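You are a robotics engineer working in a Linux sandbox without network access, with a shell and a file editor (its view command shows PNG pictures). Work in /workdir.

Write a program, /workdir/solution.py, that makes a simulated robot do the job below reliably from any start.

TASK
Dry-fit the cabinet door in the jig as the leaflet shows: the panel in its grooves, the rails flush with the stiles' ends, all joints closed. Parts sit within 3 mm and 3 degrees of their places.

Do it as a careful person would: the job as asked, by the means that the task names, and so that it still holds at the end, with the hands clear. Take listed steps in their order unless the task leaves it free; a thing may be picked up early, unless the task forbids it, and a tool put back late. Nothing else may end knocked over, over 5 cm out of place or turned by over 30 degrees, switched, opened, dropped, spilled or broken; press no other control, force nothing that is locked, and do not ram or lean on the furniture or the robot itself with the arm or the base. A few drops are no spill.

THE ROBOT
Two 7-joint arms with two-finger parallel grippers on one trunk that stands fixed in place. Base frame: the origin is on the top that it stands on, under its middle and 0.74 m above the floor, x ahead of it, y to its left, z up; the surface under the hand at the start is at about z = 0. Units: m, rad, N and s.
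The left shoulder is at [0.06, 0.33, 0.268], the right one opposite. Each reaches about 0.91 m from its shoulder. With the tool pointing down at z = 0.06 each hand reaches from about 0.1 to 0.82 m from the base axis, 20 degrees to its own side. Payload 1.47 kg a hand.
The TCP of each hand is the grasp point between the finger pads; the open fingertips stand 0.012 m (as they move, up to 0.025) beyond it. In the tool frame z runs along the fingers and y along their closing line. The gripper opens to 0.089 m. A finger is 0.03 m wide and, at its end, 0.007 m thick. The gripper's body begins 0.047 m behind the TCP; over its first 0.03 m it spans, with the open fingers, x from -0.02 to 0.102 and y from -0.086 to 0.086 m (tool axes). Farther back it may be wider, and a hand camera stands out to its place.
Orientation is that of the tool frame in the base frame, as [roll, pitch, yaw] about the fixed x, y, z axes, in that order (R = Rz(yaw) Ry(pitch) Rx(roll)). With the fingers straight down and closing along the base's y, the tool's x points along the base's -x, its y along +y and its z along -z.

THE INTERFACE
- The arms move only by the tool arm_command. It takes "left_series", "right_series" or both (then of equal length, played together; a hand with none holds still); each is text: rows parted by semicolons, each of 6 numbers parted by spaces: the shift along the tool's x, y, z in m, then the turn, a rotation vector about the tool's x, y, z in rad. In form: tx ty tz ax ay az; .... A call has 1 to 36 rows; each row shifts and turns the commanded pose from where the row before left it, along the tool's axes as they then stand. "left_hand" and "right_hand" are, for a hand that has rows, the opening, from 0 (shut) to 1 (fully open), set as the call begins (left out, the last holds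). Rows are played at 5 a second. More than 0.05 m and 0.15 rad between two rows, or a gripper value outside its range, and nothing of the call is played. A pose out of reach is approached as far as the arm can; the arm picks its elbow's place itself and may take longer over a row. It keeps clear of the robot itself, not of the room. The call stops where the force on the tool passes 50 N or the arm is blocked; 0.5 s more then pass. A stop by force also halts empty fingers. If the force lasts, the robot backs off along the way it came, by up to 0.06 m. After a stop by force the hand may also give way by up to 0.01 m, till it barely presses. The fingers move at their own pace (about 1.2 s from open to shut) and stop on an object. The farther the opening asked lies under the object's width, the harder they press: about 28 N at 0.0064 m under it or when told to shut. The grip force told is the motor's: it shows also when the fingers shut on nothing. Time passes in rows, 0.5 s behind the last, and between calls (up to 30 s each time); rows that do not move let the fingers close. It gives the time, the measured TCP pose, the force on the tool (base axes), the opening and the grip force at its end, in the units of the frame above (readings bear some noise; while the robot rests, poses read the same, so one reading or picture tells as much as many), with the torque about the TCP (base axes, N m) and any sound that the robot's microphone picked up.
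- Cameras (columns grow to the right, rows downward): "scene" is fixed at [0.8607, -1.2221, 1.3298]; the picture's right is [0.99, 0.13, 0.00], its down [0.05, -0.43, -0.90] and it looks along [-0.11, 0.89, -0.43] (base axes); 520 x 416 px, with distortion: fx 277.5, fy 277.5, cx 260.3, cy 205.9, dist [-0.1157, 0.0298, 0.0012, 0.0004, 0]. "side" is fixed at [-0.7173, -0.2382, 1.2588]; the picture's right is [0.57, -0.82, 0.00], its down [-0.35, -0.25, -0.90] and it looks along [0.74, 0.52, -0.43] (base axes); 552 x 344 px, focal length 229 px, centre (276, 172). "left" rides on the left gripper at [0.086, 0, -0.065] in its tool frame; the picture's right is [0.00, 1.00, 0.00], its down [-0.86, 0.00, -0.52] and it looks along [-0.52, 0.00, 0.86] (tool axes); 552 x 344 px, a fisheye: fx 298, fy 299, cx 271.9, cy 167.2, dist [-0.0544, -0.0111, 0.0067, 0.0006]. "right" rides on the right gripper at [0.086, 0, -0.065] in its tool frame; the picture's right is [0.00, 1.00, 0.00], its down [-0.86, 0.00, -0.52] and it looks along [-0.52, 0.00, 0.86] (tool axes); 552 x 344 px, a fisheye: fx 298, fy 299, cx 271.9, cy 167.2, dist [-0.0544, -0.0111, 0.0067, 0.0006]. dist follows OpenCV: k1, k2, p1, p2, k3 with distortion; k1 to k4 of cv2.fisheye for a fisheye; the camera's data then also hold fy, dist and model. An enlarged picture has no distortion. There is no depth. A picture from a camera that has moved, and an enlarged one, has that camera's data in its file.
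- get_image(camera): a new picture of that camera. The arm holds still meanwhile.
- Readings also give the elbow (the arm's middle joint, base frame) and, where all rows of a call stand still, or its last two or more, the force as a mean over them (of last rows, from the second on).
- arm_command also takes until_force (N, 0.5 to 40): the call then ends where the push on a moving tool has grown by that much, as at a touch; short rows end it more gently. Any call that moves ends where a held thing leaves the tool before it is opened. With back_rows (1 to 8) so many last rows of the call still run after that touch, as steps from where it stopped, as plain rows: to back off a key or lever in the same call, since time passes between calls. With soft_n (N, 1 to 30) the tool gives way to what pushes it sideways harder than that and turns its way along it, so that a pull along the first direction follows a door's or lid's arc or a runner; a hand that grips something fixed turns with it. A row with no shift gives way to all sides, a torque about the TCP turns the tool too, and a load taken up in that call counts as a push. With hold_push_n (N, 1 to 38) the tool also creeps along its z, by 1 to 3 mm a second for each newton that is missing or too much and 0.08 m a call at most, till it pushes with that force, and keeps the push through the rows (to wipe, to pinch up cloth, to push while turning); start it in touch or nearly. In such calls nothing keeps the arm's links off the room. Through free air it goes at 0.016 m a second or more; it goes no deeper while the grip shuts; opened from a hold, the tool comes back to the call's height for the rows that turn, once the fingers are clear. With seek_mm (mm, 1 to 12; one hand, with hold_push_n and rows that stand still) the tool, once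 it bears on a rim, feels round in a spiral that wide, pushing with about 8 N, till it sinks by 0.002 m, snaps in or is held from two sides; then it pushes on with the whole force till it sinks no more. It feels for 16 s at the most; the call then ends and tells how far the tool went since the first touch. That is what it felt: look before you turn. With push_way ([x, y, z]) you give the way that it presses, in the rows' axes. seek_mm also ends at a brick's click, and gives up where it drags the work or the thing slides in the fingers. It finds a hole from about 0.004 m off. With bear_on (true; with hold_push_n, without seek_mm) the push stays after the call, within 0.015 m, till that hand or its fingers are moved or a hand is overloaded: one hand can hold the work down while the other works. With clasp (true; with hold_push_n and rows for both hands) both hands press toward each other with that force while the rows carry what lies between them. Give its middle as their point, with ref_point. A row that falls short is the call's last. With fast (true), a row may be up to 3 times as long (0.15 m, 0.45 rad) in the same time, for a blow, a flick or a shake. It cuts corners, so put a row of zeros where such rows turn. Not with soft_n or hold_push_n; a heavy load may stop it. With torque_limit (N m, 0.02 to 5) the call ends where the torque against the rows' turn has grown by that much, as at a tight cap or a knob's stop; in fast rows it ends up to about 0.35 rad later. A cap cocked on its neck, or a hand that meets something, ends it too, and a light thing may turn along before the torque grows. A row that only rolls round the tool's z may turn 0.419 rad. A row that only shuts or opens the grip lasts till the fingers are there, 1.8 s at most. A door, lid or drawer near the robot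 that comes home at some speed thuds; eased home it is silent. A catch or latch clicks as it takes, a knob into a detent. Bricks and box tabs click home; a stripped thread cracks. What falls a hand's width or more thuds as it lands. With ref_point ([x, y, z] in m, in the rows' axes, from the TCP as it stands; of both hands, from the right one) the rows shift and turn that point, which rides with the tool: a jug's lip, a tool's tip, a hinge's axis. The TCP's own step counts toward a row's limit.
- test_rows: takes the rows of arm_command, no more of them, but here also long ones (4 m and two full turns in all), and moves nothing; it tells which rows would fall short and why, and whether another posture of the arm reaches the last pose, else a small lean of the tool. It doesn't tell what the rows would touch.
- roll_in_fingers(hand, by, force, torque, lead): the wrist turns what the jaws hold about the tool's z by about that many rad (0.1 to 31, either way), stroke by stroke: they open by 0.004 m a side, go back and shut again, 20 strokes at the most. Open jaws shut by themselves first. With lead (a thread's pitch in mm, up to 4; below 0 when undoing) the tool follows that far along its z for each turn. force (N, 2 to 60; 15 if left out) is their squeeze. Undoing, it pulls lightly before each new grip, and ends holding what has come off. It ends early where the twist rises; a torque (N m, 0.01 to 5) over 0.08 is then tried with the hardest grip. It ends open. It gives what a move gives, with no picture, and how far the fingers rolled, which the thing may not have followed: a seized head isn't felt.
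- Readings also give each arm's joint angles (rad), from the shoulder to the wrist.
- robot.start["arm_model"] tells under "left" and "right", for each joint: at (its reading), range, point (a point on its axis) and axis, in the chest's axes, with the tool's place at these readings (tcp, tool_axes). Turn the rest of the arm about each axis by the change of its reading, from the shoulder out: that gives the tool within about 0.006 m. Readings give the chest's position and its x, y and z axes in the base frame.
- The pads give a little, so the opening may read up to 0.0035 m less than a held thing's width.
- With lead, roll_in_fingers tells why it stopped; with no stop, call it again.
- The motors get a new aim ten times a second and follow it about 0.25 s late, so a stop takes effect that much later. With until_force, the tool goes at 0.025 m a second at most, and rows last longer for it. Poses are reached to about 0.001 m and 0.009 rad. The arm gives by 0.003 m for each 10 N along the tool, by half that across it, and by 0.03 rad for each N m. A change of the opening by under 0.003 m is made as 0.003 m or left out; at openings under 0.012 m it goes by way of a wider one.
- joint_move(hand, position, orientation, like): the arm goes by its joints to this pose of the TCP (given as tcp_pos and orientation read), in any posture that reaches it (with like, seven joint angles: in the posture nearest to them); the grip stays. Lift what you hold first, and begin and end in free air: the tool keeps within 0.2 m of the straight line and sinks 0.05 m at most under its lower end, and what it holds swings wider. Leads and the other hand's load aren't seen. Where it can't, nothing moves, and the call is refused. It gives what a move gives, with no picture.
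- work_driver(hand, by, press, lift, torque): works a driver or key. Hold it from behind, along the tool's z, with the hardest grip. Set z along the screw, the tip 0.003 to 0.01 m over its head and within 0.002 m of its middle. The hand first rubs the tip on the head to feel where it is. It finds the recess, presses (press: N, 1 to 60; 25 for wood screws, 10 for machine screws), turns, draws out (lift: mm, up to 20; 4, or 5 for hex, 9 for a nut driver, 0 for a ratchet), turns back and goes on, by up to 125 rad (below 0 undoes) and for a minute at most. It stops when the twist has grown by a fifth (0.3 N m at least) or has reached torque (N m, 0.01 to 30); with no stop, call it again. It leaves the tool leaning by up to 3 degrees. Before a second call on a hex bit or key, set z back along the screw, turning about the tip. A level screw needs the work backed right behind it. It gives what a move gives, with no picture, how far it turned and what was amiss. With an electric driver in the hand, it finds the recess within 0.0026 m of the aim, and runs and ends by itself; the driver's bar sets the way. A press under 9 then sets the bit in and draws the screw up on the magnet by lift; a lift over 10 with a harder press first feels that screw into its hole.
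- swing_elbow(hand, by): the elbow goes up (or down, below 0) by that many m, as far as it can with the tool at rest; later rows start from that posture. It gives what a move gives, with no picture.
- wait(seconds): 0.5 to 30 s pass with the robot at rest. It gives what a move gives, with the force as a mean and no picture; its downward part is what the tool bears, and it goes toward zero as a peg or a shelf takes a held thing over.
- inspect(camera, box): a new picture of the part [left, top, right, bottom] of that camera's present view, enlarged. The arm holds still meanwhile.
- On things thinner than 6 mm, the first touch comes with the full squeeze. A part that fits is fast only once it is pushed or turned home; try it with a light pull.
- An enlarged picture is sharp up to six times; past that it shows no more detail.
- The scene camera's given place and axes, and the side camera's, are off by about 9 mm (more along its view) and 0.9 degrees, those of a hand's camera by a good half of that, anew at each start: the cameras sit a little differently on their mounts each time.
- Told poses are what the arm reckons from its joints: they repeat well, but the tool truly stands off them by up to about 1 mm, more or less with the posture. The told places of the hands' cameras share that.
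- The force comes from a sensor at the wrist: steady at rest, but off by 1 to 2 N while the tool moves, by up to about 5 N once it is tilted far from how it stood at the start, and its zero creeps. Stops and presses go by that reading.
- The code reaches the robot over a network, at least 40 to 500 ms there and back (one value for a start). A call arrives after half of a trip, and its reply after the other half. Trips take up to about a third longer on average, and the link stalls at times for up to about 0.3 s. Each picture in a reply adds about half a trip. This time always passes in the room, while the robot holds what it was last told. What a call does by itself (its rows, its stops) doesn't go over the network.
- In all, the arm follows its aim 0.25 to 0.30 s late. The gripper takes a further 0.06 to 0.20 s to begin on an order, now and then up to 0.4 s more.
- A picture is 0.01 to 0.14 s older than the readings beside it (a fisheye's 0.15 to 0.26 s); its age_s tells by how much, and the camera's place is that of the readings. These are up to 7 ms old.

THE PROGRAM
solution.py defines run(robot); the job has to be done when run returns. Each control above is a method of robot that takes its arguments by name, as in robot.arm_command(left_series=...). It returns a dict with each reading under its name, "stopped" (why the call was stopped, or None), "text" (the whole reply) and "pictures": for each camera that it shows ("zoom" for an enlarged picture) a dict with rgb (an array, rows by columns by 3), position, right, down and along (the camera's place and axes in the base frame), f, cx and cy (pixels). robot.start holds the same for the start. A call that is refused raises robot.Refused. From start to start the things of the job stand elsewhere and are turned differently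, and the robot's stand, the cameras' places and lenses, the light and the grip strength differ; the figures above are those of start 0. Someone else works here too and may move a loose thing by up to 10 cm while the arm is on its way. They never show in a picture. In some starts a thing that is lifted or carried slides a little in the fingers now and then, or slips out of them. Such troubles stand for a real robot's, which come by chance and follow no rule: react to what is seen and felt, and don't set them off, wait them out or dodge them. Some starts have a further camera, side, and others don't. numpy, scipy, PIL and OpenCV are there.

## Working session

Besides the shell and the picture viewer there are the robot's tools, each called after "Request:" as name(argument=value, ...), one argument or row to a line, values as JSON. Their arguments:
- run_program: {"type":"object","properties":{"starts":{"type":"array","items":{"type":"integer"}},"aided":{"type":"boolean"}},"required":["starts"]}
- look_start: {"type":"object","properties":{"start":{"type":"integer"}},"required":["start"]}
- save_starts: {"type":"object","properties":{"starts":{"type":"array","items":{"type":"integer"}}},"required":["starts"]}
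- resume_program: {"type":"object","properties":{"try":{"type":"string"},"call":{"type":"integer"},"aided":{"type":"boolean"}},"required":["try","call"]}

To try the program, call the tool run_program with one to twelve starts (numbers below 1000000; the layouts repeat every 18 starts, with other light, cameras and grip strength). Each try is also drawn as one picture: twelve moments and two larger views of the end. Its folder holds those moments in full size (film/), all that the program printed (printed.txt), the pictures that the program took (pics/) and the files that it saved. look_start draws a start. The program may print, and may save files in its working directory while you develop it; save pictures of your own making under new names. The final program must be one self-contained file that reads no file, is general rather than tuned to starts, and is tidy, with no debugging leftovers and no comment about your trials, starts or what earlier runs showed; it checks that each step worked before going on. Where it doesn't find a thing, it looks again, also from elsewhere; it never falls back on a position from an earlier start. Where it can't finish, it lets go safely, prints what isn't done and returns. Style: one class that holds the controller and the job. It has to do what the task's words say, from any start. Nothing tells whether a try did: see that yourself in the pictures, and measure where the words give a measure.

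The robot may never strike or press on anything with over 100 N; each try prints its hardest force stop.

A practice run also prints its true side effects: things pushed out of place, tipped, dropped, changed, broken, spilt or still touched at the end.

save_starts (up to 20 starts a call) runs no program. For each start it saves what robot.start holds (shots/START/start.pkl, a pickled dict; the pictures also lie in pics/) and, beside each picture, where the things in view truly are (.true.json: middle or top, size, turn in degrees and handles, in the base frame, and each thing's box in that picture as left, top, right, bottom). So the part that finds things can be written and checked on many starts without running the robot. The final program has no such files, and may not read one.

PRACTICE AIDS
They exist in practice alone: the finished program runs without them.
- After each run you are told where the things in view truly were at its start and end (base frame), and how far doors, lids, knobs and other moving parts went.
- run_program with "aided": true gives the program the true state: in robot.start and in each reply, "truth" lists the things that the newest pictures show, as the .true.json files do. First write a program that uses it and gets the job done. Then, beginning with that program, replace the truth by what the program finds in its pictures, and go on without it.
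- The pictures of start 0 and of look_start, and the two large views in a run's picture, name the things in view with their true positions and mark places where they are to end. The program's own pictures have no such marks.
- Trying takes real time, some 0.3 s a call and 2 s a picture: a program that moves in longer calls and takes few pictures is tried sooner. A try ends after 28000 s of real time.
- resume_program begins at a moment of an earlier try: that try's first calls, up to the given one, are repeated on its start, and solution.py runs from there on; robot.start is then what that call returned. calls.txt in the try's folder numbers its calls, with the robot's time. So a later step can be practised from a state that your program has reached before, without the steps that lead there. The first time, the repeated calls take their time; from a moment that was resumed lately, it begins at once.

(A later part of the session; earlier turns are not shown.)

```bash
cd /workdir && cat src/30_look.py src/50_grasp.py src/70_job.py src/80_run.py
```

```text
    # ------------------------------------------------------------------ looking

    def picture(self, hand, target, half_angle):
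        """An enlarged picture from a hand's camera, centred on a point."""
        if self.state is not self.at_rest:
            self.state = self.at_rest = self.robot.wait(seconds=0.5)
        x, y, z = moved(inverse(self.tool(hand)), np.array([target]))[0] - [0.086, 0, -0.065]
        ray = unit(np.array([y, -0.855 * x - 0.518 * z, -0.518 * x + 0.855 * z]))
        half = min(298 * half_angle, 166)
        middle = np.clip([272, 167] + 298 * np.arccos(ray[2]) * unit(ray[:2]), half, np.array([552, 344]) - half)
        box = [int(v) for v in np.r_[middle - half, middle + half]]
        return self.make_view(hand, self.robot.inspect(camera=hand, box=box)['pictures']['zoom'])

    def aim(self, hand, target, offsets, upright=False):
        """Bring a camera to target + the first offset that it can reach, facing the target. Returns whether it could.

        With upright the camera leads on the far side of the hand, so that views from all round also roll it round.
        """
        now = self.joints(hand)
        for offset in offsets:
            ray = unit(-offset)
            across = unit(np.cross([1e-3, 0, 1], ray))
            facing = frame(target + offset, np.c_[np.cross(across, ray), across, ray])
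            best, least = None, np.inf
            for roll in np.arange(-3, 5) * np.pi / 4:
                tool = facing @ frame(turn=[0, 0, roll]) @ frame(turn=[0, 0.33, 0]) @ frame([-0.086, 0, 0.065])
                posture, cost = self.posture_for(hand, tool)
                if posture is not None:
                    cost += 3 * abs(roll) if upright else length(posture - now)
                    best, least = (posture, cost) if cost < least else (best, least)
            if best is not None:
                self.travel(hand, best)
                return True
        return False

    def change_of_view(self):
        """A turn about the vertical, so that each new look after a failure is from somewhere else."""
        return frame(turn=[0, 0, 0.55 * np.sin(1.9 * self.relooks)])[:3, :3]

    def views_of(self, hand, target, offsets, half_angle=0.5, upright=False):
        """Pictures of a point from about these offsets, as far as the hand gets there."""
        views, spreads = [], np.array([0, 0.1, 0.1, 0.15, 0.15, 0.2, 0.2, 0.25, 0.3, 0.3, 0.4, 0.4])
        for offset in np.array(offsets) @ self.change_of_view():
            near = offset + self.random.normal(0, length(offset), (12, 3)) * [1, 1, 0.4] * spreads[:, None]
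            if self.aim(hand, np.array(target, float), near, upright):
                views.append(self.picture(hand, target, half_angle))
        if len(views) < min(2, len(offsets) - 1):
            raise RuntimeError(f'the {hand} hand cannot get its camera into place')
        return views

    # ------------------------------------------------------------------ choosing grasps

    def grasps(self, kind):
        """The ways to pinch a part, in its own frame: one list for each turn of the hand."""
        half, families = kind.size / 2, []
        pad = np.array(list(itertools.product(np.linspace(-0.013, 0.013, 7), [0], np.linspace(-0.033, -0.001, 17))))
        marks = [np.linspace(-h, h, 2 * round(h / np.clip(h / 4, 0.003, 0.02)) + 1) for h in half]
        for axis, angle, roll in itertools.product(np.flatnonzero(half < 0.04), np.arange(24) * np.pi / 12, (1, -1)):
            closing, width = np.eye(3)[axis], kind.size[axis]
            along = frame(turn=angle * closing)[:3, (axis + 1) % 3]
            turn, family = np.c_[np.cross(roll * closing, along), roll * closing, along], []
            for tip in itertools.product(*[[0] if k == axis else marks[k] for k in range(3)]):
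                pose, touch = frame(tip - along * self.fingertip(width), turn), moved(frame(tip, turn), pad)
                touch = touch[np.all(np.abs(touch) < half, 1)]
                x, _, z = moved(inverse(pose), kind.shape.points[::3]).T
                if len(touch) > 0.16 * len(pad) and not np.any((z < -0.033) & (x > -0.04) & (x < 0.115)):
                    family.append(Record(pose=pose, width=width, by_faces=axis == 1, touch=touch.mean(0),
                                         cost=2 * len(pad) / len(touch) + along @ tip))
            families += [family] if family else []
        return families

    def crowding(self, grasp, pose, things):
        """How closely the hand passes the things on its way to a grasp, at the opening that suits best."""
        way = np.array([pose @ grasp.pose @ frame([0, 0, -back]) for back in (0, 0.02, 0.045)])
        shut = [self.room_between(self.hand_shape(grasp.width), way[0], [thing]) for thing in things]
        best = np.inf, grasp.width
        for opening in np.minimum(grasp.width + np.array([0.026, 0.016, 0.008]), 0.089) if min(shut) > 0.001 else ():
            rooms = np.minimum(shut, [self.room_between(self.hand_shape(opening), way, [thing]) for thing in things])
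            rooms = np.r_[rooms, (opening - grasp.width) / 2]
            cost = np.sum(np.maximum(0.008 - rooms, 0) ** 2) / 0.002 ** 2
            if rooms.min() > 0.001 and cost < best[0]:
                best = cost, opening
        return best

    def holds(self, part, poses, things, by_faces):
        """The ways in which a hand can come down to the part at each of these poses, the easiest first."""
        holds = []
        for family in part.kind.grasps:
            leans = np.array([np.arccos(np.clip(-(pose @ family[0].pose)[2, 2], -1, 1)) for pose in poses])
            if leans.max() > 0.9 or (by_faces and not family[0].by_faces):
                continue
            costs = [grasp.cost + (length(poses[-1][:2, :3] @ grasp.touch) / 0.025) ** 2 for grasp in family]
            least, best = np.inf, None
            for k in np.argsort(costs):
                if costs[k] < least:
                    crowding, openings = zip(*(self.crowding(family[k], pose, things) for pose in poses))
                    if costs[k] + sum(crowding) < least:
                        least, best = costs[k] + sum(crowding), dict(grasp=family[k], openings=openings)
            for hand in self.arms if best else ():
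                postures, efforts = zip(*(self.posture_for(hand, *self.way_down(part, pose, best['grasp']),
                                                           other=self.arms[self.OTHER[hand]].rest) for pose in poses))
                if sum(efforts) < np.inf:
                    holds.append(Record(hand=hand, postures=postures, **best,
                                        cost=least + 6 * leans @ leans + 0.5 * sum(efforts) + length(postures[0] - postures[-1])))
        return sorted(holds, key=lambda hold: hold.cost)

    def way_down(self, part, pose, grasp):
        """Two tool poses: with the part lifted clear of all the work, and with the part at this pose."""
        lowest = moved(pose, part.shape.corners)[:, 2].min()
        near_door = length(pose[:2, 3] - self.jig.pose[:2, 3]) < 0.25
        height = max((self.door_height if near_door else 0.11) + 0.035 - lowest, 0.03)
        return [frame([0, 0, height]) @ pose @ grasp.pose, pose @ grasp.pose]

    def meeting(self, giver, taker):
        """The postures in which one hand offers a part and the other is about to take it: low, and not over the door."""
        grasps = {hold.hand: hold.grasp.pose for hold in (giver, taker)}
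        facing = Rotation.align_vectors([0, 1, 0], grasps['right'][:3, 2] - grasps['left'][:3, 2])[0].as_matrix()
        places = np.array([[0.49, self.jig.pose[1, 3] + y, z] for y in (0, 0.12, -0.12, 0.22, -0.22) for z in (0.2, 0.25, 0.3)])
        risks = 60 * places[:, 2] - 40 * np.minimum(self.distance(self.work_space()[1], places * [1, 1, 0]), 0.12)
        least, best = np.inf, None
        for k, yaw, roll in itertools.product(np.argsort(risks), (0, 0.5, -0.5), np.arange(12) * np.pi / 6):
            pose = frame(places[k], [0, 0, yaw]) @ frame(turn=[0, roll, 0]) @ frame(turn=facing)
            offer, tool = pose @ giver.grasp.pose, pose @ taker.grasp.pose
            if max(offer[2, 2], tool[2, 2]) > 0.2 or risks[k] + 4 > least:
                continue
            posture, cost = self.posture_for(giver.hand, offer, other=self.arms[taker.hand].rest)
            cost += risks[k] + (0 if posture is None else length(posture - giver.postures[0]))
            if cost < least and self.room_between(self.hand_shape(0.05), tool, self.things()) > 0.03:
                before, effort = self.posture_for(taker.hand, tool @ frame([0, 0, -0.12]), tool, other=posture)
                cost += effort + (0 if before is None else length(before - taker.postures[-1]))
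                if cost < least:
                    least, best = cost, (posture, before)
        return best

    def choose_holds(self, part, seat):
        """How to bring a part to its seat: the hold that lifts it, the hold that sets it in and, if they differ, their meeting."""
        def ranked(*first):
            holds = [Record(goal=seat.pose @ turn, **vars(hold)) for turn in part.kind.alike
                     for hold in self.holds(part, [*first, seat.pose @ turn], things, True)]
            return sorted(holds, key=lambda hold: hold.cost)

        things = [self.bench, *self.things(part)]
        plans = [(hold.cost, hold, hold) for hold in ranked(part.pose)[:1]]
        takers = ranked() if not plans or plans[0][0] > 30 else []
        for hand in self.arms:
            for taker in [hold for hold in takers if hold.hand == hand][:4]:
                in_the_way = Record(shape=self.hand_shape(taker.openings[0]), pose=part.pose @ taker.grasp.pose)
                givers = [hold for hold in self.holds(part, [part.pose], [in_the_way, *things], False) if hold.hand != hand]
                plans += [(giver.cost + taker.cost + 15, giver, taker) for giver in givers[:2]]
        for _, giver, taker in sorted(plans, key=lambda plan: plan[0]):
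            meeting = None if giver is taker else self.meeting(giver, taker)
            if giver is taker or meeting:
                return giver, taker, meeting
        return None, None, None

    # ------------------------------------------------------------------ getting ready

    def park(self, hand):
        """Take a hand up and out to its own side."""
        place, now = [0.52, 0.47, 0.3] if hand == 'left' else [0.45, -0.45, 0.32], self.joints(hand)
        options = [self.posture_for(hand, frame(place, [0, 0, yaw]) @ frame(turn=self.DOWN)) for yaw in (-1.2, 0, 1.2)]
        options = [(cost + length(posture - now), posture) for posture, cost in options if posture is not None]
        if not options:
            raise RuntimeError(f'the {hand} arm has no room to wait')
        self.arms[hand].rest = min(options, key=lambda option: option[0])[1]
        if length(self.arms[hand].rest - now) > 0.3:
            self.travel(hand, self.arms[hand].rest)

    def calibrate(self, hand, guess=None):
        """See the jig from all round, which also shows how the camera sits on its mount. Returns the jig's pose."""
        mount, jig, fits = self.arms[hand].mount, Record(shape=self.jig.shape), []
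        side, middle = 1 if hand == 'left' else -1, (0.49, 0.03) if guess is None else guess[:2, 3]
        views = self.views_of(hand, [*middle, 0.03], upright=True, offsets=[
            (-0.14, 0, 0.39), (0.01, -0.12 * side, 0.37), (0.17, 0.03 * side, 0.36), (0.01, 0.23 * side, 0.35)])
        guess = self.find_steel_plate(views) if guess is None else guess
        for shift, first in itertools.product((0, 0.02, -0.02), (0, 5)):
            jig.pose, mount.pose = guess @ frame([shift, 0, 0]), np.eye(4)
            self.adjust([jig], views, [(jig, self.ON_BENCH), (mount, self.ON_MOUNT)],
                        (20, 16, 16, 12, 12, 8, 8, 8, 6, 6, 4, 4, 3, 2, 2)[first:])
            fits.append((self.support(jig, views, self.fitted), jig.pose, mount.pose))
        quality, pose, mount.pose = max(fits, key=lambda fit: fit[0])
        print('calibrate', hand, round(quality, 2), motion(pose)[[0, 1, 5]])  #D
        if quality < 0.55:
            raise RuntimeError(f'the {hand} camera does not show the jig')
        self.bench_views = views
        return pose

    def find_jig(self):
        self.jig.pose = self.calibrate('right')

    def find_leaflet(self):
        views = self.views_of('right', [0.19, 0, 0.14], [(0.33, -0.35, 0.33), (0.45, -0.1, 0.33)])
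        places = self.places(np.arange(0.12, 0.27, 0.006), np.arange(-0.13, 0.13, 0.008), np.arange(1.25, 1.9, 0.03))
        self.find(self.leaflet, views, places, [self.jig])
        self.bench_views = self.bench_views[:4] + views

    def find_wall(self):
        views = self.views_of('right', [0, 0.38, 0.47], [(0.42, -0.36, 0.19), (0.3, -0.5, 0.15)])
        views += self.views_of('right', [0.58, -0.42, 0], [(-0.1, 0.1, 0.45)], half_angle=0.57)
        places = self.places(np.arange(-0.08, 0.08, 0.008), np.arange(0.38, 0.68, 0.008), np.arange(-0.1, 0.1, 0.012))
        self.find(self.wall, self.bench_views + views, places, [self.jig, self.leaflet])

    def find(self, thing, views, places, others):
        seen = Record(shape=thing.shape, pose=None)
        quality = self.search(seen, views, places, self.ON_BENCH, others)
        print('find', thing.name, round(quality, 2), motion(seen.pose)[[0, 1, 5]])  #D
        if quality < 0.4:
            raise RuntimeError(f'the pictures do not show the {thing.name}')
        thing.pose = seen.pose

    def slide_leaflet(self, goal):
        """Take the leaflet by its top edge and carry it just over the bench to another place."""
        def way_to(tool):
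            return [frame([0.03, 0, 0.09]) @ tool, frame([-0.006, 0, 0.04]) @ tool, tool]

        start, options = self.leaflet.pose, []
        for along, lean, roll in itertools.product((0, 0.03, -0.03), (0, 0.3, -0.3), (0, np.pi)):
            grasp = self.SHEET @ frame([along, 0.001, 0.287], [0, np.pi + lean, 0]) @ frame(turn=[0, 0, roll])
            cost = 30 * abs(along)
            for self.leaflet.pose in (goal, start):
                posture, effort = self.posture_for('right', *way_to(self.leaflet.pose @ grasp))
                cost += effort
            options.append((cost, posture, grasp))
        cost, posture, grasp = min(options, key=lambda option: option[0])
        if cost == np.inf:
            raise RuntimeError('the leaflet is in the way of the left arm')
        self.travel('right', posture)
        self.play('right', way_to(start @ grasp), 0.012, opening=0.06)
        self.play('right', [start @ grasp], opening=0)
        up = frame([0, 0, 0.004])
        self.play('right', [up @ start @ grasp, up @ goal @ grasp, goal @ grasp], 0.008)
        self.leaflet.pose = goal
        self.play('right', [goal @ grasp], opening=0.06)
        self.play('right', way_to(goal @ grasp)[::-1], 0.015)
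        self.grip('right', 0.089)
        self.persist(self.find_leaflet)
        if length(moved(self.leaflet.pose - goal, self.leaflet.shape.corners)).max() > 0.02:
            raise RuntimeError('the leaflet did not come along')

    # Postures that sketch the left arm's way: round the stud, between the rod's tip and the mast, up, and forward.
    WAY_OUT = np.array([[0.15, -0.95, -1.1, 1.55, -0.75, 1.75, 1.6], [-0.25, -0.82, -0.8, 1.3, -0.9, 1.8, 1.1],
                        [-0.8, -1.05, -0.2, 1.65, -1.1, 2.05, 0.8], [-0.85, -1.2, 0, 1.7, -0.2, 2.15, 0.85],
                        [-0.9, -1.15, 0.2, 1.78, -0.05, 1.5, 0.85], [-1.45, -1.3, 0.5, 1.72, -0.25, 1.4, 0.8],
                        [-1.78, -1.1, 0.8, 1.6, -0.25, 1.2, 0.5], [-1.75, -0.3, 0.9, 1.48, -0.05, 1.1, 0.25],
                        [-1.2, 0.45, 1.3, 1.48, 0.2, 1.15, 0.1], [-0.6, 0.75, 0.95, 1.35, 0.45, 1.35, 0],
                        [0.2, 0.55, 0.1, 1.2, 0.1, 1.45, 0]])

    def way_out(self):
        """Join the sketched way where that is easiest, and fit it to the room as measured."""
        now = self.joints('left')
        room = [self.gaps('left', self.spaced([now, posture], 0.1)).min() for posture in self.WAY_OUT]
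        rest = self.WAY_OUT[np.argmax(np.minimum(room, 0) + 1e-4 * np.arange(len(room))):]
        return self.ease('left', np.vstack([self.explore('left', now, rest[0]), rest[1:]]), 80)

    def free_left_arm(self):
        """Bring the left elbow out from behind the rod. Its shoulder sweeps wide, so the leaflet may have to make way."""
        home = self.leaflet.pose
        self.park('right')
        self.leaflet.pose = home @ frame([-0.1, 0, 0])
        middles, radii = self.body('left', self.way_out())
        for shift in np.arange(0, 0.13, 0.01):
            self.leaflet.pose = home @ frame([-shift, 0, 0])
            if (self.distance(self.fixtures()[-1], middles) - radii)[:, :2].min() > 0.006:
                break
        aside, self.leaflet.pose = self.leaflet.pose, home
        print('shift', shift)  #D
        if shift:
            self.persist(self.slide_leaflet, aside)
            self.park('right')
        self.follow('left', self.way_out())
        self.park('left')
        if shift:
            self.persist(self.slide_leaflet, home)

    # ------------------------------------------------------------------ the job

    def persist(self, step, *arguments):
        """Take a step, three times at most."""
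        for tries_left in (2, 1, 0):
            try:
                return step(*arguments)
            except RuntimeError as trouble:
                if not tries_left:
                    raise
                print(f'Setback: {trouble}.')
                self.relooks += 1

    def get_ready(self):
        for step in (self.find_jig, self.find_leaflet, self.find_wall):
            self.persist(step)
        if self.joints('left')[1] < 0.05:
            self.free_left_arm()
        for hand in self.arms:
            self.park(hand)
        self.persist(self.calibrate, 'left', self.jig.pose)

    def lay_out_seats(self):
        for seat in self.seats:
            seat.pose = self.jig.pose @ seat.in_jig
            self.note_door(seat, seat.part)

    def fill(self, seat):
        """Bring a part into a seat, for choice the one that stands most nearly as it is needed."""
        parts = [part for part in self.loose if part.kind is seat.kind]
        for part in sorted(parts, key=lambda part: -(seat.pose @ part.kind.alike @ inverse(part.pose))[:, 2, 2].max()):
            self.examine(part)
            if self.apart(part, seat.pose)[0] < 0.0025:
                self.forget(part)
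                return self.note_door(seat, part)
            giver, taker, meeting = self.choose_holds(part, seat)
            print(self.robot.n, seat.name, giver and show(giver, part.pose), meeting and show(taker, taker.goal))  #D
            if giver:
                self.fetch(part, giver, taker, meeting)
                return self.set_in(seat, taker)
        if not any(part.kind is self.panel and self.stand_up(part) or self.drag(part) for part in parts):
            self.loose = []
            raise RuntimeError(f'no {seat.kind.name} can be grasped')
        return self.clear_hands()

    def clear_hands(self):
        """Both hands up, empty and open."""
        hands = [hand for hand, arm in self.arms.items() if arm.rest is not None]
        for hand in sorted(hands, key=lambda hand: self.arms[hand].load is not None):
            self.rise(hand)
            if self.arms[hand].load:
                self.put_down(hand)
            self.grip(hand, 0.089)
            self.park(hand)

    def assemble(self):
        """Fill the seats in their order, and take stock again after each setback."""
        setbacks, upset = 0, False
        for _ in range(25):
            try:
                if upset:
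                    self.clear_hands()
                if self.fitted and upset or len(self.fitted) == len(self.seats):
                    self.check_door()
                upset, empty = False, [seat for seat in self.seats if not seat.part]
                if not empty:
                    return
                self.find_missing_parts()
                self.fill(empty[0])
            except RuntimeError as trouble:
                print(self.robot.n, end=' ')  #D
                print(f'Setback: {trouble}.')
                setbacks, upset, self.relooks = setbacks + 1, True, self.relooks + 1
                if setbacks > 3:  #D
                    raise  #D
                if setbacks > 10:
                    raise

    def run(self):
        try:
            self.get_ready()
            self.lay_out_seats()
            self.assemble()
        except (RuntimeError, self.robot.Refused) as trouble:
            print(f'Giving up: {trouble}.')
        try:
            self.clear_hands()
        except (RuntimeError, self.robot.Refused) as trouble:
            print(f'The hands are not clear: {trouble}.')
        missing = [seat.name for seat in self.seats if not seat.part]
        print(f'Not fitted: {", ".join(missing)}.' if missing else 'The door is dry-fitted.')
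```

```bash
cd /workdir && head -c 29000 src/60_handle.py
```

```text
    # ------------------------------------------------------------------ handling parts

    def check_grips(self):
        for hand, arm in self.arms.items():
            if arm.load and self.state[hand + '_grip_width'] < arm.load.grasp.width - 0.005:
                name, arm.load, self.last_seen = arm.load.kind.name, None, self.tool(hand)[:2, 3]
                raise RuntimeError(f'the {name} slipped out of the {hand} hand')

    def grip(self, hand, opening):
        """Set the fingers and wait for them."""
        self.play(hand, [self.tool(hand)], opening=opening)

    def feel(self, hand, poses, step=0.005, force=8):
        """Move slowly and stop at a touch. Returns whether there was one."""
        return bool(self.play(hand, poses, step, until_force=force))

    def has_room(self, hand, poses):
        """Whether rows from the present posture get through these poses with the arm clear."""
        postures = self.predict(hand, self.joints(hand), self.line([self.tool(hand), *poses]))
        return postures is not None and self.gaps(hand, postures, low=True).min() > 0.006

    def force(self, hand):
        self.state = self.at_rest = self.robot.wait(seconds=0.5)
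        return np.array(self.state[hand + '_contact_force'])

    @staticmethod
    def slips(part):
        """The poses to which a part may have slid or swung between the fingers that hold it."""
        pivot, shifts = frame(part.grasp.touch, part.grasp.pose[:3, :3]), np.linspace(-0.024, 0.024, 13)
        moves = np.tile([frame(turn=[0, angle, 0]) for angle in np.linspace(-0.6, 0.6, 31)], (13, 13, 1, 1, 1))
        moves[..., 0, 3], moves[..., 2, 3] = shifts[:, None, None], shifts[:, None]
        return part.pose @ pivot @ moves.reshape(-1, 4, 4) @ inverse(pivot)

    def sight(self, hand, part):
        """Correct a part's pose by what the hand that is to take it sees."""
        views, others = [self.picture(hand, part.pose[:3, 3], 0.55)], self.things(part)
        before = part.pose  #D
        if self.arms[self.OTHER[hand]].load is part:
            self.search(part, views, self.slips(part), self.LOOSE / 2, others)
        else:
            self.adjust([part], views, [(part, self.AT_HAND)], (8, 6, 4, 3, 2, 2), others)
        print('   sight', hand, round(self.support(part, views, others), 2), mm(inverse(before) @ part.pose))  #D
        if self.support(part, views, others) < 0.45:
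            raise RuntimeError(f'the {part.kind.name} is no longer where it was')

    def take(self, part, hold, posture):
        """Go to a part, looking at it on the way, and close the fingers on it."""
        hand, grasp, back = hold.hand, hold.grasp, frame([0, 0, -0.06])
        self.travel(hand, posture)
        came = [self.tool(hand)]
        try:
            self.sight(hand, part)
            tool = part.pose @ grasp.pose
            if not self.has_room(hand, [tool @ back, tool]) or self.feel(hand, [tool @ back]):
                raise RuntimeError(f'something is in the way to the {part.kind.name}')
            came.append(self.tool(hand))
            self.sight(hand, part)
            tool = part.pose @ grasp.pose
            self.grip(hand, hold.openings[0])
            part.tare = self.force(hand)
            self.feel(hand, [tool @ back, tool], 0.003, 6)
            if length(self.tool(hand)[:3, 3] - tool[:3, 3]) > 0.005:
                raise RuntimeError(f'the fingers do not get round the {part.kind.name}')
            self.grip(hand, 0)
            print('   gripped', self.state[hand + '_grip_width'], self.state[hand + '_contact_force'], mm(inverse(tool) @ self.tool(hand)))  #D
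            if not -0.0045 < self.state[hand + '_grip_width'] - grasp.width < 0.003:
                self.grip(hand, hold.openings[0])
                raise RuntimeError(f'the fingers missed the {part.kind.name}')
        except RuntimeError:
            self.feel(hand, came[::-1], force=20)
            raise
        finally:
            self.forget(part)
        part.grasp, part.in_hand, self.arms[hand].load = grasp, inverse(grasp.pose), part

    def release(self, hand, opening, back):
        """Let go of what a hand holds and draw the fingers off it."""
        self.arms[hand].load = None
        self.grip(hand, opening)
        self.play(hand, [self.tool(hand) @ frame([0, 0, -back])], 0.008)

    def rise(self, hand):
        """Go straight up till the hand and its load are over the work."""
        for _ in range(3):
            middles, radii = self.body(hand, self.joints(hand))
            lifts = np.arange(0, 0.25, 0.005)
            room = np.min([self.distance(box, middles[0, 6] + lifts[:, None, None] * [0, 0, 1]) - radii[6]
                           for box in self.work_space()], (0, 2))
            lift = lifts[np.argmax(room > 0.025)]
            if not lift or not self.feel(hand, [frame([0, 0, lift]) @ self.tool(hand)], force=15):
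                return
        raise RuntimeError(f'the {hand} hand is caught')

    def lift(self, hold):
        """Lift the part just gripped, upright so that it does not jam in a slot, and feel that nothing hangs on it."""
        hand, part = hold.hand, self.arms[hold.hand].load
        across, tool = part.pose[:3, 1], self.tool(hand)
        if abs(across[2]) < 0.25:
            up, lowest = unit([0, 0, 1] - across[2] * across), moved(part.pose, part.shape.corners)[:, 2].min()
            foot = part.pose[:3, 3] - up * (part.pose[2, 3] - lowest - 0.007)
            tool = frame(foot, np.cross(up, [0, 0, 1])) @ frame(-foot) @ tool
        caught = self.feel(hand, [frame([0, 0, 0.001]) @ tool, frame([0, 0, 0.025]) @ tool], force=12)
        weight = (part.tare - self.force(hand))[2]
        print('   weight', part.kind.name, round(weight, 2), caught)  #D
        if caught or weight > 0.9 + 7500 * part.kind.size.prod():
            self.feel(hand, [tool])
            self.release(hand, hold.openings[0], 0.05)
            raise RuntimeError(f'something holds on to the {part.kind.name}')
        self.rise(hand)

    def fetch(self, part, giver, taker, meeting):
        """Pick a part up and, where it needs another grasp, hand it over."""
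        self.park(self.OTHER[giver.hand])
        self.take(part, giver, giver.postures[0])
        part.home = part.pose
        self.lift(giver)
        if meeting:
            self.travel(giver.hand, meeting[0])
            part.pose = self.tool(giver.hand) @ part.in_hand
            self.take(part, taker, meeting[1])
            self.release(giver.hand, giver.openings[0], 0.11)
            self.grip(giver.hand, 0.089)
            self.park(giver.hand)

    def on_bench(self, points, margin):
        x, y, _ = moved(inverse(self.wall.pose), points).T
        return (x < 0.702 - margin) & (y > margin - 1.08) & (y < 0.133 - margin)

    def open_places(self, part, pose):
        """The part's pose shifted to rest on free pieces of the bench, the roomiest and nearest first."""
        spots = self.places(np.arange(0.31, 0.62, 0.02), np.arange(-0.5, 0.66, 0.02), [0])[:, :3, 3]
        shifts = spots[self.on_bench(spots, 0.09)] - [*pose[:2, 3], moved(pose, part.shape.corners)[:, 2].min()]
        taken = np.vstack([moved(thing.pose, thing.shape.points * scale)[:, :2]
                           for thing in self.things(part) for scale in (1, 0.5)])
        room = np.array([cdist((moved(pose, part.shape.filling) + shift)[:, :2], taken).min() for shift in shifts])
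        order = np.argsort(0.15 * length(shifts) - np.minimum(room, 0.06))
        return [frame(shift) @ pose for shift in shifts[order[room[order] > 0.028]]]

    def put_down(self, hand):
        """Set a held part down where it came from, or else on a free piece of the bench."""
        part = self.arms[hand].load
        part.pose, grasp = self.tool(hand) @ part.in_hand, Record(pose=inverse(part.in_hand), width=part.grasp.width)
        for pose in [part.home, *self.open_places(part, part.pose)[:200:4]]:
            crowding, opening = self.crowding(grasp, pose, [self.bench, *self.things()])
            posture, cost = self.posture_for(hand, *self.way_down(part, pose, grasp))
            if crowding + cost < np.inf:
                self.travel(hand, posture)
                self.feel(hand, [frame([0, 0, -0.01]) @ pose @ grasp.pose], 0.003, 5)
                self.last_seen = pose[:2, 3]
                self.release(hand, opening, 0.05)
                return self.rise(hand)
        raise RuntimeError(f'there is no place to put the {part.kind.name} down')

    # ------------------------------------------------------------------ parts that no hand can grasp

    @staticmethod
    def apart(part, pose):
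        """How far a part's corners have to go at most to reach a pose, and the like pose for which that is least."""
        poses = pose @ part.kind.alike
        spans = length(moved(poses - part.pose, part.shape.corners)).max(1)
        return spans.min(), poses[spans.argmin()]

    def strokes(self, part, tools, opening, cost):
        """How either hand can come down, go through these tool poses and rise, touching nothing but the part."""
        high = frame([0, 0, self.door_height + 0.045 - tools[0][2, 3]])
        tools = [high @ tools[0], *tools, frame([0, 0, 0.08]) @ tools[-1]]
        if self.room_between(self.hand_shape(opening), self.line(tools), self.things(part)) < 0.003:
            return []
        found = [(hand, *self.posture_for(hand, *tools, other=self.arms[self.OTHER[hand]].rest)) for hand in self.arms]
        return [Record(hand=hand, posture=posture, cost=cost + effort, opening=opening, tools=tools[1:-1])
                for hand, posture, effort in found if posture is not None]

    def touch_down(self, part, stroke):
        """Begin a stroke: come down till the fingers touch. Returns the force that the hand felt in the air."""
        hand, tool = stroke.hand, stroke.tools[0]
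        self.park(self.OTHER[hand])
        self.travel(hand, stroke.posture)
        self.forget(part)
        self.sight(hand, part)
        if not self.has_room(hand, stroke.tools):
            raise RuntimeError(f'the {hand} arm has no room at the {part.kind.name}')
        self.grip(hand, stroke.opening)
        tare = self.force(hand)
        if not self.feel(hand, [frame([0, 0, 0.006]) @ tool], force=5):
            self.feel(hand, [frame([0, 0, -0.01]) @ tool], 0.001, 3)
        print('   touch', hand, mm(inverse(tool) @ self.tool(hand)), self.force(hand) - tare)  #D
        if self.tool(hand)[2, 3] > tool[2, 3] + 0.004:
            raise RuntimeError(f'something is in the way to the {part.kind.name}')
        return tare

    def presses(self, part):
        """Tool poses, with opening and cost, that set both fingertips on a part's upper face."""
        axis = np.abs(part.pose[2, :3]).argmax()
        up, side = np.eye(3)[axis] * np.sign(part.pose[2, axis]), np.eye(3)[axis - 1]
        face = frame(up * part.kind.size / 2, np.c_[side, np.cross(up, side), up])
        for lean, bearing in itertools.product((0.1, -0.1, 0.45, -0.45, 0.8, -0.8), np.arange(8) * np.pi / 4):
            tips = face @ frame(turn=[0, 0, bearing]) @ frame(turn=[0, np.pi + lean, 0])
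            opening = np.clip((part.kind.size / (np.abs(tips[:3, 1]) + 1e-9)).min() - 0.025, 0, 0.08)
            yield part.pose @ tips @ frame([-0.015 * np.sign(tips[:3, 0] @ -up), 0, -self.fingertip(opening)]), opening, 8 * abs(lean)

    def drag(self, part):
        """Draw a part under the fingertips to where it can be stood up or grasped, or else into the open."""
        axis, things = np.abs(part.pose[2, :3]).argmax(), self.things(part)
        level = frame(turn=np.cross(part.pose[2, :3], np.eye(3)[axis] * -np.sign(part.pose[2, axis])))
        goals = [pose for pose in self.open_places(part, part.pose @ level) if 0.04 < self.apart(part, pose)[0] < 0.3]
        if part.kind is self.panel:
            good = (self.apart(part, berth @ frame([0, 0, 0.008]))[1] for berth in self.berths(part)[:90:3] if self.pivots(part, berth))
        else:
            good = (pose for pose in goals[:45:3] if self.holds(part, [pose], [self.bench, *things], False))
        presses = [press for press in self.presses(part) if self.strokes(part, press[:1], *press[1:])]
        for goal in itertools.chain(good, goals[self.relooks % 5:100:5]) if presses else ():
            end = frame([0, 0, part.pose[2, 3] - goal[2, 3]]) @ goal @ inverse(level)
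            if self.room_between(part.shape, frame([0, 0, 0.002]) @ self.line([part.pose, end], 0.012), things) < -0.002:
                continue
            strokes = [stroke for tool, opening, cost in presses
                       for stroke in self.strokes(part, [tool, end @ inverse(part.pose) @ tool], opening, cost)]
            if strokes:
                stroke = min(strokes, key=lambda stroke: stroke.cost)
                hand, (first, last) = stroke.hand, stroke.tools
                print('   drag', hand, part.kind.name, part.pose[:3, 3], 'to', goal[:3, 3], round(motion(end @ inverse(part.pose))[5], 2), first[:3, 2], stroke.opening)  #D
                self.touch_down(part, stroke)
                self.play(hand, [self.tool(hand)] * 3 + [last @ inverse(first) @ self.tool(hand)], 0.004,
                          hold_push_n=6, push_way=(-first[2, :3]).tolist())
                print('   dragged', self.state['stopped'], self.state[hand + '_contact_force'], self.tool(hand)[:3, 3] - last[:3, 3])  #D
                self.last_seen = goal[:2, 3]
                return True
        return False

    def berths(self, part):
        """Poses in which the panel lies flat with a long edge along the jig or a board, the nearest first; z points away."""
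        berths = []
        for thing, quarter in itertools.product([self.jig, *self.boards.values()], range(4)):
            depth, span = np.roll(thing.shape.high[:2], quarter)
            side = frame(turn=[0, 0, quarter * np.pi / 2]) @ frame([depth + 0.047, 0, 0.003], np.roll(np.eye(3), 1, 0))
            if thing.pose is not None:
                berths += [thing.pose @ side @ frame([along, 0, 0]) for along in np.arange(0.03 - span, span - 0.029, 0.01)]
        berths = [berth for berth in berths if self.on_bench(moved(berth, np.array([[0, 0, 0], [0, 0, 0.06]])), 0.02).all()
                  and self.room_between(part.shape, berth @ frame([0, 0, 0.008]), self.things(part)) > 0.003]
        return sorted(berths, key=lambda berth: self.apart(part, berth)[0])

    def pivots(self, part, berth):
        """The strokes by which one fingertip shoves the panel home into a berth and swings it up. The other passes over it."""
        strokes = []
        for lean, sense in itertools.product((0.28, 0.12), (1, -1)):
            opening = 0.007 / lean
            tool = (frame(turn=[np.pi / 2 + lean, 0, 0]) @ frame([0, -opening / 2, -self.fingertip(opening)])
                    @ frame(turn=np.diag([sense, sense, 1])))
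            arc = [(0.094 * np.sin(angle), 0.094 * np.cos(angle) - 0.047) for angle in np.linspace(0, np.pi / 2, 4)]
            tools = [berth @ frame([0, *tip]) @ tool for tip in [(0.007 * lean - 0.003, 0.074), *arc]]
            strokes += self.strokes(part, tools, opening, 0)
        return strokes

    def stand_up(self, part):
        """Swing a flat panel up onto its edge, if it lies in a berth, and leave it balanced there."""
        berths = [berth for berth in self.berths(part) if self.apart(part, berth)[0] < 0.025]
        found = next(((berth, strokes) for berth in berths if (strokes := self.pivots(part, berth))), None)
        if not found:
            return False
        berth, stroke = found[0], min(found[1], key=lambda stroke: stroke.cost)
        hand, up, out = stroke.hand, berth[:3, 1], berth[:3, 2]
        print('   stand up', hand, berth[:3, 3], out, stroke.opening)  #D
        tare = self.touch_down(part, stroke)
        self.play(hand, [frame(up * (0.0015 + 3e-4 * (self.force(hand) - tare) @ up)) @ self.tool(hand)])
        self.feel(hand, [frame(-0.031 * out) @ self.tool(hand)], 0.002, 3)
        rays = [np.cos(angle) * out + np.sin(angle) * up for angle in np.linspace(0, 1.45, 11)]
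        for ray, next_ray in zip(rays, rays[1:]):
            push = (self.force(hand) - tare) @ ray
            print('   arc', round(push, 1), np.round(1000 * moved(inverse(berth) @ self.tool(hand) @ inverse(stroke.tools[1]) @ berth, np.array([[0, 0, 0.047]]))[0] + [0, 3, 47], 1), self.picture(hand, self.tool(hand)[:3, 3] - [0, 0, 0.04], 0.55) and '')  #D
            give = np.clip((push - 5) / 4000, -0.001, 0.001)
            self.play(hand, [frame(0.094 * (next_ray - ray) + give * next_ray) @ self.tool(hand)], 0.003)
        for _ in range(4):
            top = frame((self.tool(hand) @ inverse(stroke.tools[1]) @ berth @ [0, 0, 0.047, 1])[:3], berth[:3, :3])
            poses = top @ [frame(turn=[tilt - np.pi / 2, 0, 0]) @ frame([along, 0, -0.047])
                           for tilt in np.linspace(-0.4, 0.4, 41) for along in np.linspace(-0.02, 0.02, 11)]
            part.pose = poses[len(poses) // 2]
            quality = self.search(part, [self.picture(hand, part.pose[:3, 3], 0.55)], poses, self.ON_EDGE, self.things())
            print('   balance', round(quality, 2), round(part.pose[:3, 2] @ out, 3), self.force(hand) - tare)  #D
            if abs(part.pose[:3, 2] @ out) < 0.012 or quality < 0.4:
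                break
            self.play(hand, [frame(0.094 * (up - part.pose[:3, 2])) @ self.tool(hand)], 0.002)
        self.play(hand, [frame(0.006 * up) @ self.tool(hand)], 0.001)
        return True

    # ------------------------------------------------------------------ building the door

    def watch(self, hand):
        """Bring a camera to where it sees the door's face."""
        own_side = unit(np.array([0.25, 1 if hand == 'left' else -1, 0]))
        ways = [frame(turn=[0, 0, yaw])[:3, 0] for yaw in np.arange(24) * np.pi / 12]
        offsets = np.array([way * reach + [0, 0, height] for way in ways for reach, height in ((0.33, 0.19), (0.27, 0.25))])
        merits = np.abs(offsets @ self.change_of_view() @ self.jig.pose[:3, 1]) + 0.6 * offsets @ own_side
        if not self.aim(hand, self.jig.pose[:3, 3] + [0, 0, 0.11], offsets[np.argsort(-merits)]):
            raise RuntimeError(f'the {hand} hand cannot get a view of the door')

    def door_views(self, working=None):
        """Pictures from both hands, tied to the jig. A working hand looks down past its fingers."""
        views = [self.picture(hand, (self.tool(hand) @ frame([0, 0, 0.08]))[:3, 3], 0.55) if hand == working
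                 else self.picture(hand, self.jig.pose[:3, 3] + [0, 0, 0.11], 0.45)
                 for hand in sorted(self.arms, key=lambda hand: hand != working)]
        self.adjust([self.jig], views, [(view, self.IN_VIEW) for view in views], (10, 8, 6, 4, 3, 2, 2),
                    self.things(self.jig) + [arm.load for arm in self.arms.values() if arm.load])
        return views

    def gauge(self, hand):
        """Measure where the held part is, against the jig and in the fingers."""
        part = self.arms[hand].load
        part.pose = self.tool(hand) @ part.in_hand
        views = self.door_views(hand)
        tool = self.camera(views[0]) @ inverse(views[0].told @ views[0].arm.mount.pose) @ self.tool(hand)
        part.pose = tool @ part.in_hand
        quality = self.search(part, views, self.slips(part), self.IN_GRIP, self.things())
        print('   gauge', round(quality, 2), [round(float(self.support(self.jig, [v], [part, *self.fitted])), 2) for v in views], 'slip', mm(inverse(tool @ part.in_hand) @ part.pose), end=' ')  #D
        if quality < 0.4:
            raise RuntimeError(f'the {part.kind.name} is not to be seen in the hand')
        part.in_hand = inverse(tool) @ part.pose

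    def line_up(self, hand, goal):
        """Move the held part till the pictures show it at the goal. Returns the tool's pose for that."""
        part = self.arms[hand].load
        for _ in range(5):
            self.gauge(hand)
            print('off', mm(inverse(goal) @ part.pose))  #D
            miss = length(moved(goal - part.pose, part.shape.corners)).max()
            aim = goal @ inverse(part.pose) @ self.tool(hand)
            way = [frame([0, 0, max(part.pose[2, 3] - goal[2, 3], 0)]) @ aim, aim]
            if not self.has_room(hand, way):
                break
            if self.feel(hand, way, 0.003, 6):
                self.play(hand, [frame([0, 0, 0.008]) @ self.tool(hand)], 0.003)
            elif miss < 0.003:
                return aim
        raise RuntimeError(f'the {part.kind.name} does not come into line')

    def lower(self, hand, seat, goal):
        """Lower the held part till it sits in its seat; where it lands on an edge, try beside that."""
        for x, y in ((0, 0), (0, 0), (0, 1), (0, -1), (1, 0), (-1, 0)):
            beside = frame(self.jig.pose[:3, :2] @ [x, y] * 0.0012) @ goal
            for height in seat.stages:
                tool = frame([0, 0, -height]) @ self.line_up(hand, frame([0, 0, height]) @ beside)
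            self.feel(hand, [frame([0, 0, height]) @ tool, frame([0, 0, -0.005]) @ tool], 0.0015, 8)
            print('   lower', x, y, mm(inverse(tool) @ self.tool(hand)), self.state[hand + '_contact_force'], self.state[hand + '_torque'], bool(self.state['stopped']))  #D
            short = self.tool(hand)[2, 3] - tool[2, 3]
            if short > 0.0015:
                self.gauge(hand)
                short = moved(self.arms[hand].load.pose - goal, seat.kind.shape.corners)[:, 2].max() - 0.001
                print('short', round(short * 1000, 1))  #D
            if short <= 0.0015:
                return
            self.rise(hand)
            self.relooks += 1
            self.watch(self.OTHER[hand])
        raise RuntimeError(f'the {seat.name} does not go in')

    def set_in(self, seat, hold):
        """Carry the held part over its seat, line it up under the other hand's eye, lower it and let go."""
        hand, part = hold.hand, self.arms[hold.hand].load
        self.travel(hand, hold.postures[-1])
        self.watch(self.OTHER[hand])
        self.lower(hand, seat, hold.goal)
        self.note_door(seat, part)
        self.release(hand, hold.openings[-1], 0.045)
        self.rise(hand)
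        self.grip(hand, 0.089)
        if self.misfits(self.door_views(hand), [seat]):
            self.check_door()

    def note_door(self, seat, part):
        """Note that a part sits in a seat, or none."""
        seat.part = part
        if part:
            part.pose = seat.pose
        self.fitted = [seat.part for seat in self.seats if seat.part]
        self.door_height = max([0.11] + [moved(part.pose, part.shape.corners)[:, 2].max() for part in self.fitted])

    def misfits(self, views, seats):
        """Those of the seats whose part the pictures do not show in its place. Closed joints show no edge."""
        misfits = []
        for seat in seats:
            shape, others = Record(**vars(seat.kind.shape)), self.things(seat.part)
            for other in others:
                free = self.depth(other.shape, moved(inverse(other.pose) @ seat.pose, shape.points)) > 0.0008
                shape.points, shape.ways = shape.points[free], shape.ways[free]
            seen = Record(shape=shape, pose=seat.pose)
            self.adjust([seen], views, [(seen, self.IN_GRIP / 3)], (6, 5, 4, 3, 2, 2), others)
            along, _, up = (moved(seen.pose - seat.pose, shape.corners) @ self.jig.pose[:3, :3]).T
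            print('   check', seat.name, round(self.support(seen, views, others), 2), mm(inverse(seat.pose) @ seen.pose))  #D
            if self.support(seen, views, others) < 0.35 or abs(along.mean()) > 0.0022 or up.max() > 0.003:
                misfits.append(seat)
        return misfits

    def check_door(self):
        """Look at the door from both sides. A part that is off its seat has to be found and fitted anew."""
        for hand in self.arms:
            self.park(hand)
        for hand in self.arms:
            self.watch(hand)
        views = self.door_views()
        if self.support(self.jig, views, self.things(self.jig)) < 0.55:
            self.find_jig()
            self.lay_out_seats()
            self.watch('right')
            views = self.door_views()
        framed = self.panel if self.seats[-1].part else None
        for seat in self.misfits(views, [seat for seat in self.seats if seat.part and seat.kind is not framed]):
            self.note_door(seat, None)
            self.last_seen = seat.pose[:2, 3]
```

```bash
cd /workdir && tail -c +29001 src/60_handle.py; cat dev/t_carry.py dev/off.py dev/watch.py dev/main.py dev/build
```

```text
from off import *
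import core
from fake import Fake
from builtins import print
def dry(f):
    k=Fake(14,core); k.f=f; k.st=dict(f.state); f.robot=k; f.sight=lambda *a:None; f.check_grips=lambda:None; k.carry=[]
    f.force=lambda h:np.zeros(3)
    put=k.put
    def put2(h,q):
        if f.arms[h].load: k.carry.append((f.forward(h,q)[0][0]@f.arms[h].load.in_hand)[:3,3])
        return put(h,q)
    k.put=put2
    def grip(h,o): k.st=f.state=dict(k.st); f.state[h+'_grip_width']=o or f.want
    f.grip=grip; take=f.take
    def take2(part,hold,p): f.want=hold.grasp.width; take(part,hold,p); k.first=getattr(k,'first',k.calls+k.swings)
    f.take=take2; core.print=lambda *a,**k:None; core.mm=mm
    return k
def cases(runs):
    for r in runs:
        P=pickle.load(open(f'runs/{r}/pics.pkl','rb'))
        for i,c in enumerate(P):
            if c['stack'][-3:]==['fetch','take','sight'] and 'examine' in P[i-1]['stack']:
                f=fitter(); f.state=P[i-1]['state']; unsnap(f,c['snap'])
                seat=[s for s in f.seats if not s.part][0]; tcp=np.array(P[i+1]['state'][c['hand']+'_tcp_pos'])
                part=min([p for p in f.loose if p.kind is seat.kind],key=lambda p:length(p.pose[:3,3]-tcp))
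                yield r,i,f,part,seat
if __name__=='__main__':
  for r,i,f,part,seat in cases(sys.argv[1:]):
    k=dry(f); t=time.time(); at=part.pose
    try:
        g,h,m=f.choose_holds(part,seat)
        f.fetch(part,g,h,m); f.travel(h.hand,h.postures[-1]); C=np.array(k.carry)
        print(r[4:],i,seat.kind.name,show(g,at),m and h.hand[0] or '-',f'calls {k.calls+k.swings-k.first} rows {len(C)} len {length(np.diff(C,axis=0)).sum():.2f}',np.round(C.min(0)[:2],2),np.round(C.max(0),2),f'{time.time()-t:.0f}s',flush=True)
    except Exception as e: print(r,i,'FAIL',repr(e))
import sys,types,glob,pickle,time,os; sys.path.insert(0,'/workdir/dev')
import numpy as np, cv2
from mont import mont
np.set_printoptions(precision=4,suppress=True,linewidth=200)
files=sorted(glob.glob('/workdir/src/*.py')); src=''.join(open(f).read() for f in files)
if '__init__' not in src: src+=open('/workdir/dev/stub.py').read()
open(f'/tmp/core{os.getpid()}','w').write(src); os.replace(f'/tmp/core{os.getpid()}','/tmp/core.py'); sys.path.insert(0,'/tmp'); from core import *
def fitter(n=14): return DoorFitter(Record(start=pickle.load(open(f'/workdir/shots/{n}/start.pkl','rb'))))
def load(run,f=None):
    f=f or fitter(); V=[]
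    for c in pickle.load(open(f'/workdir/runs/{run}/pics.pkl','rb')):
        if c is None: V.append(None); continue
        if 'state' in c: f.state=c['state']
        else:
            f.state=dict(f.state)
            for h,q in c['q'].items():
                T=f.forward(h,q)[0][0]; f.state.update({h+'_joint angles':q,h+'_tcp_pos':T[:3,3],h+'_orientation':Rotation.from_matrix(T[:3,:3]).as_euler('xyz')})
        v=f.make_view(c['hand'],c); v.rgb=c['rgb']; v.c=c; V.append(v)
    return f,V
def draw(f,v,things,scale=1.5):
    im=cv2.resize(v.rgb[:,:,::-1],None,fx=scale,fy=scale,interpolation=cv2.INTER_CUBIC)
    for t in things:
        X=moved(t.pose,t.shape.points)
        for p in (f.pixels(v,X[f.visible(v,X,things)])+.5)*scale-.5: cv2.circle(im,(int(p[0]*16),int(p[1]*16)),14,(255,0,0),-1,cv2.LINE_AA,4)
    return im
def calib(f,V,hand='right'):
    f.jig.pose=f.find_steel_plate(V); f.adjust([f.jig],V,[(f.jig,f.ON_BENCH),(f.arms[hand].mount,[.006,.006,.012,.012,.012,.012])],(20,16,16,12,12,8,8,6,4,3,2,2))
def ray(f,v,u,w):
    C=f.camera(v); return C[:3,3],unit(C[:3,:3]@np.r_[(np.array([u,w])-v.centre)/v.focal,1])
def tri(R):
    A=sum(np.eye(3)-np.outer(d,d) for o,d in R); return np.linalg.solve(A,sum((np.eye(3)-np.outer(d,d))@o for o,d in R))
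def rect(f,v,o,a,b,m,n):
    g=np.array(o)+np.arange(m)[None,:,None]*np.array(a)+np.arange(n)[:,None,None]*np.array(b)
    return cv2.remap(v.rgb[:,:,::-1],f.pixels(v,g).astype(np.float32),None,cv2.INTER_CUBIC)
NAMES='column loose door mast head rod stud lamp far far2 back leaflet peer'.split()
def worst(f,h,q,**k):
    g=f.gaps(h,q,**k)[0]; n=len(NAMES); return [(int(i//n),NAMES[i%n],round(float(g[i]),3)) for i in np.argsort(g)[:2]]
def tag(V,*t): return [v for v in V if v.c['tag'] in t]
RUNS={n:f'018_start{n}' for n in (0,12)}|{n:f'019_start{n}' for n in (1,2,3,5,7,9,11,13)}|{n:f'020_start{n}' for n in (4,6,8,10,15,16,17,41)}
def ready(n):
    f,V=load(RUNS[n],fitter(n)); f.views_of=lambda h,*a,**k:tag(V,'jig' if h=='right' else 'jigleft'); f.find_jig(); f.bv=f.bench_views; f.calibrate('left',f.jig.pose); f.lay_out_seats(); return f,V
def truth(n,name=''):
    import json
    T={}
    for p in glob.glob(f'/workdir/shots/{n}/pics/*.true.json'):
        for t in json.load(open(p))['things']: T[t['name']+str(t['centre'])]=t
    return [t for t in T.values() if name in t['name']]
exec(open('/workdir/dev/watch.py').read())
def replay(run,k):
    P=pickle.load(open(f'/workdir/runs/{run}/pics.pkl','rb')); f=fitter(); f.state=P[k]['state']; unsnap(f,P[k]['snap']); return f,P
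def view(f,c):
    s=f.state; f.state=c['state']; v=f.make_view(c['hand'],c); v.rgb=c['rgb']; v.c=c; f.state=s; return v


import pickle, time
np.set_printoptions(precision=4, suppress=True, linewidth=170)
import traceback
MAX_CALLS = 1800
def pack(p): return p and {k: (v.name if k == 'kind' else vars(v) if k == 'grasp' else v) for k, v in vars(p).items() if k != 'shape'}
def snap(f): return dict(jig=f.jig.pose, leaf=f.leaflet.pose, wall=f.wall.pose, boards={h: b.pose for h, b in f.boards.items()}, arms={h: (a.mount.pose, a.rest, pack(a.load)) for h, a in f.arms.items()}, loose=[pack(p) for p in f.loose], seats=[pack(t.part) for t in f.seats])
def unsnap(f, S):
    def unpack(d): return d and Record(**{**d, 'kind': getattr(f, d['kind']), 'shape': getattr(f, d['kind']).shape, 'grasp': Record(**d.get('grasp', {}))})
    f.jig.pose, f.leaflet.pose, f.wall.pose = S['jig'], S['leaf'], S['wall']; f.loose = [unpack(d) for d in S['loose']]
    for h, a in f.arms.items(): f.boards[h].pose = S['boards'][h]; a.mount.pose, a.rest, a.load = *S['arms'][h][:2], unpack(S['arms'][h][2])
    for t, d in zip(f.seats, S['seats']): t.part = unpack(d)
    f.jig.pose is None or f.lay_out_seats()
class Watch:
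    def __init__(s, r): s.r = r; s.start = r.start; s.Refused = r.Refused; s.pics = []; s.trace = []; s.n = 0; s.tag = ''
    def __getattr__(s, n):
        def f(**k):
            assert s.n < MAX_CALLS
            o = getattr(s.r, n)(**k); s.n += 1
            for l in o['text'].split('\n'):
                if 'leant' in l or ('stopped' in l and 'until_force' not in k): print('!!', s.n, n, l[:130], o.get(('left' if 'left' in l or 'left_series' in k else 'right') + '_joint angles'))
            if n == 'inspect':
                c = dict(o['pictures']['zoom']); c.update(hand=k['camera'], state=s.last, call=s.n, tag=s.tag, truth=o.get('truth')); c['snap'] = snap(s.f); c['stack'] = [fr.name for fr in traceback.extract_stack()[-9:-2]]; s.pics.append(c); print(f'<{len(s.pics) - 1}>', end='')
            else: s.last = {a: b for a, b in o.items() if a not in ('pictures', 'text', 'truth')}; s.trace.append((s.n, n, s.last, [fr.name for fr in traceback.extract_stack()[-7:-1]]))
            return o
        return f
    def save(s): pickle.dump(s.trace, open('trace.pkl', 'wb')); pickle.dump(s.pics, open('pics.pkl', 'wb')); print('cpu', round(time.process_time()), 'calls', s.n, 'pics', len(s.pics))
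def mm(T): return '[' + ' '.join(f'{v:.1f}' for v in 1000 * motion(T)[:3]) + '|' + ' '.join(f'{v:.0f}' for v in 1000 * motion(T)[3:]) + ']'
def show(h, pose):
    T = pose @ h.grasp.pose
    return f"{h.hand[0]} w{h.grasp.width*1000:.0f} o{[round(o*1000) for o in h.openings]} t{np.round(h.grasp.touch*1000).astype(int)} lean{np.degrees(np.arccos(min(1,-T[2,2]))):.0f} c{h.cost:.0f}"
import builtins, io, traceback
LOG = io.StringIO()
def print(*a, **k): builtins.print(*a, file=LOG, **k)
def run(robot):
    w = Watch(robot); f = w.f = DoorFitter(w)
    try: f.run()
    except Exception: print('!!', traceback.format_exc().replace('\n', '\n!! '))
    w.save(); open('log.txt', 'w').write(LOG.getvalue())
    pickle.dump(dict(snap=snap(f), state=w.last), open('end.pkl', 'wb'))
    for l in LOG.getvalue().split('\n'):
        if any(k in l for k in ('!!', 'Setback', 'Giving', 'fitted', 'cpu', 'drag', 'clear')): builtins.print(l[:170])
#!/bin/sh
cd /workdir && cat src/*.py dev/watch.py dev/${1:-main}.py > solution.py && python3 -m py_compile solution.py
```

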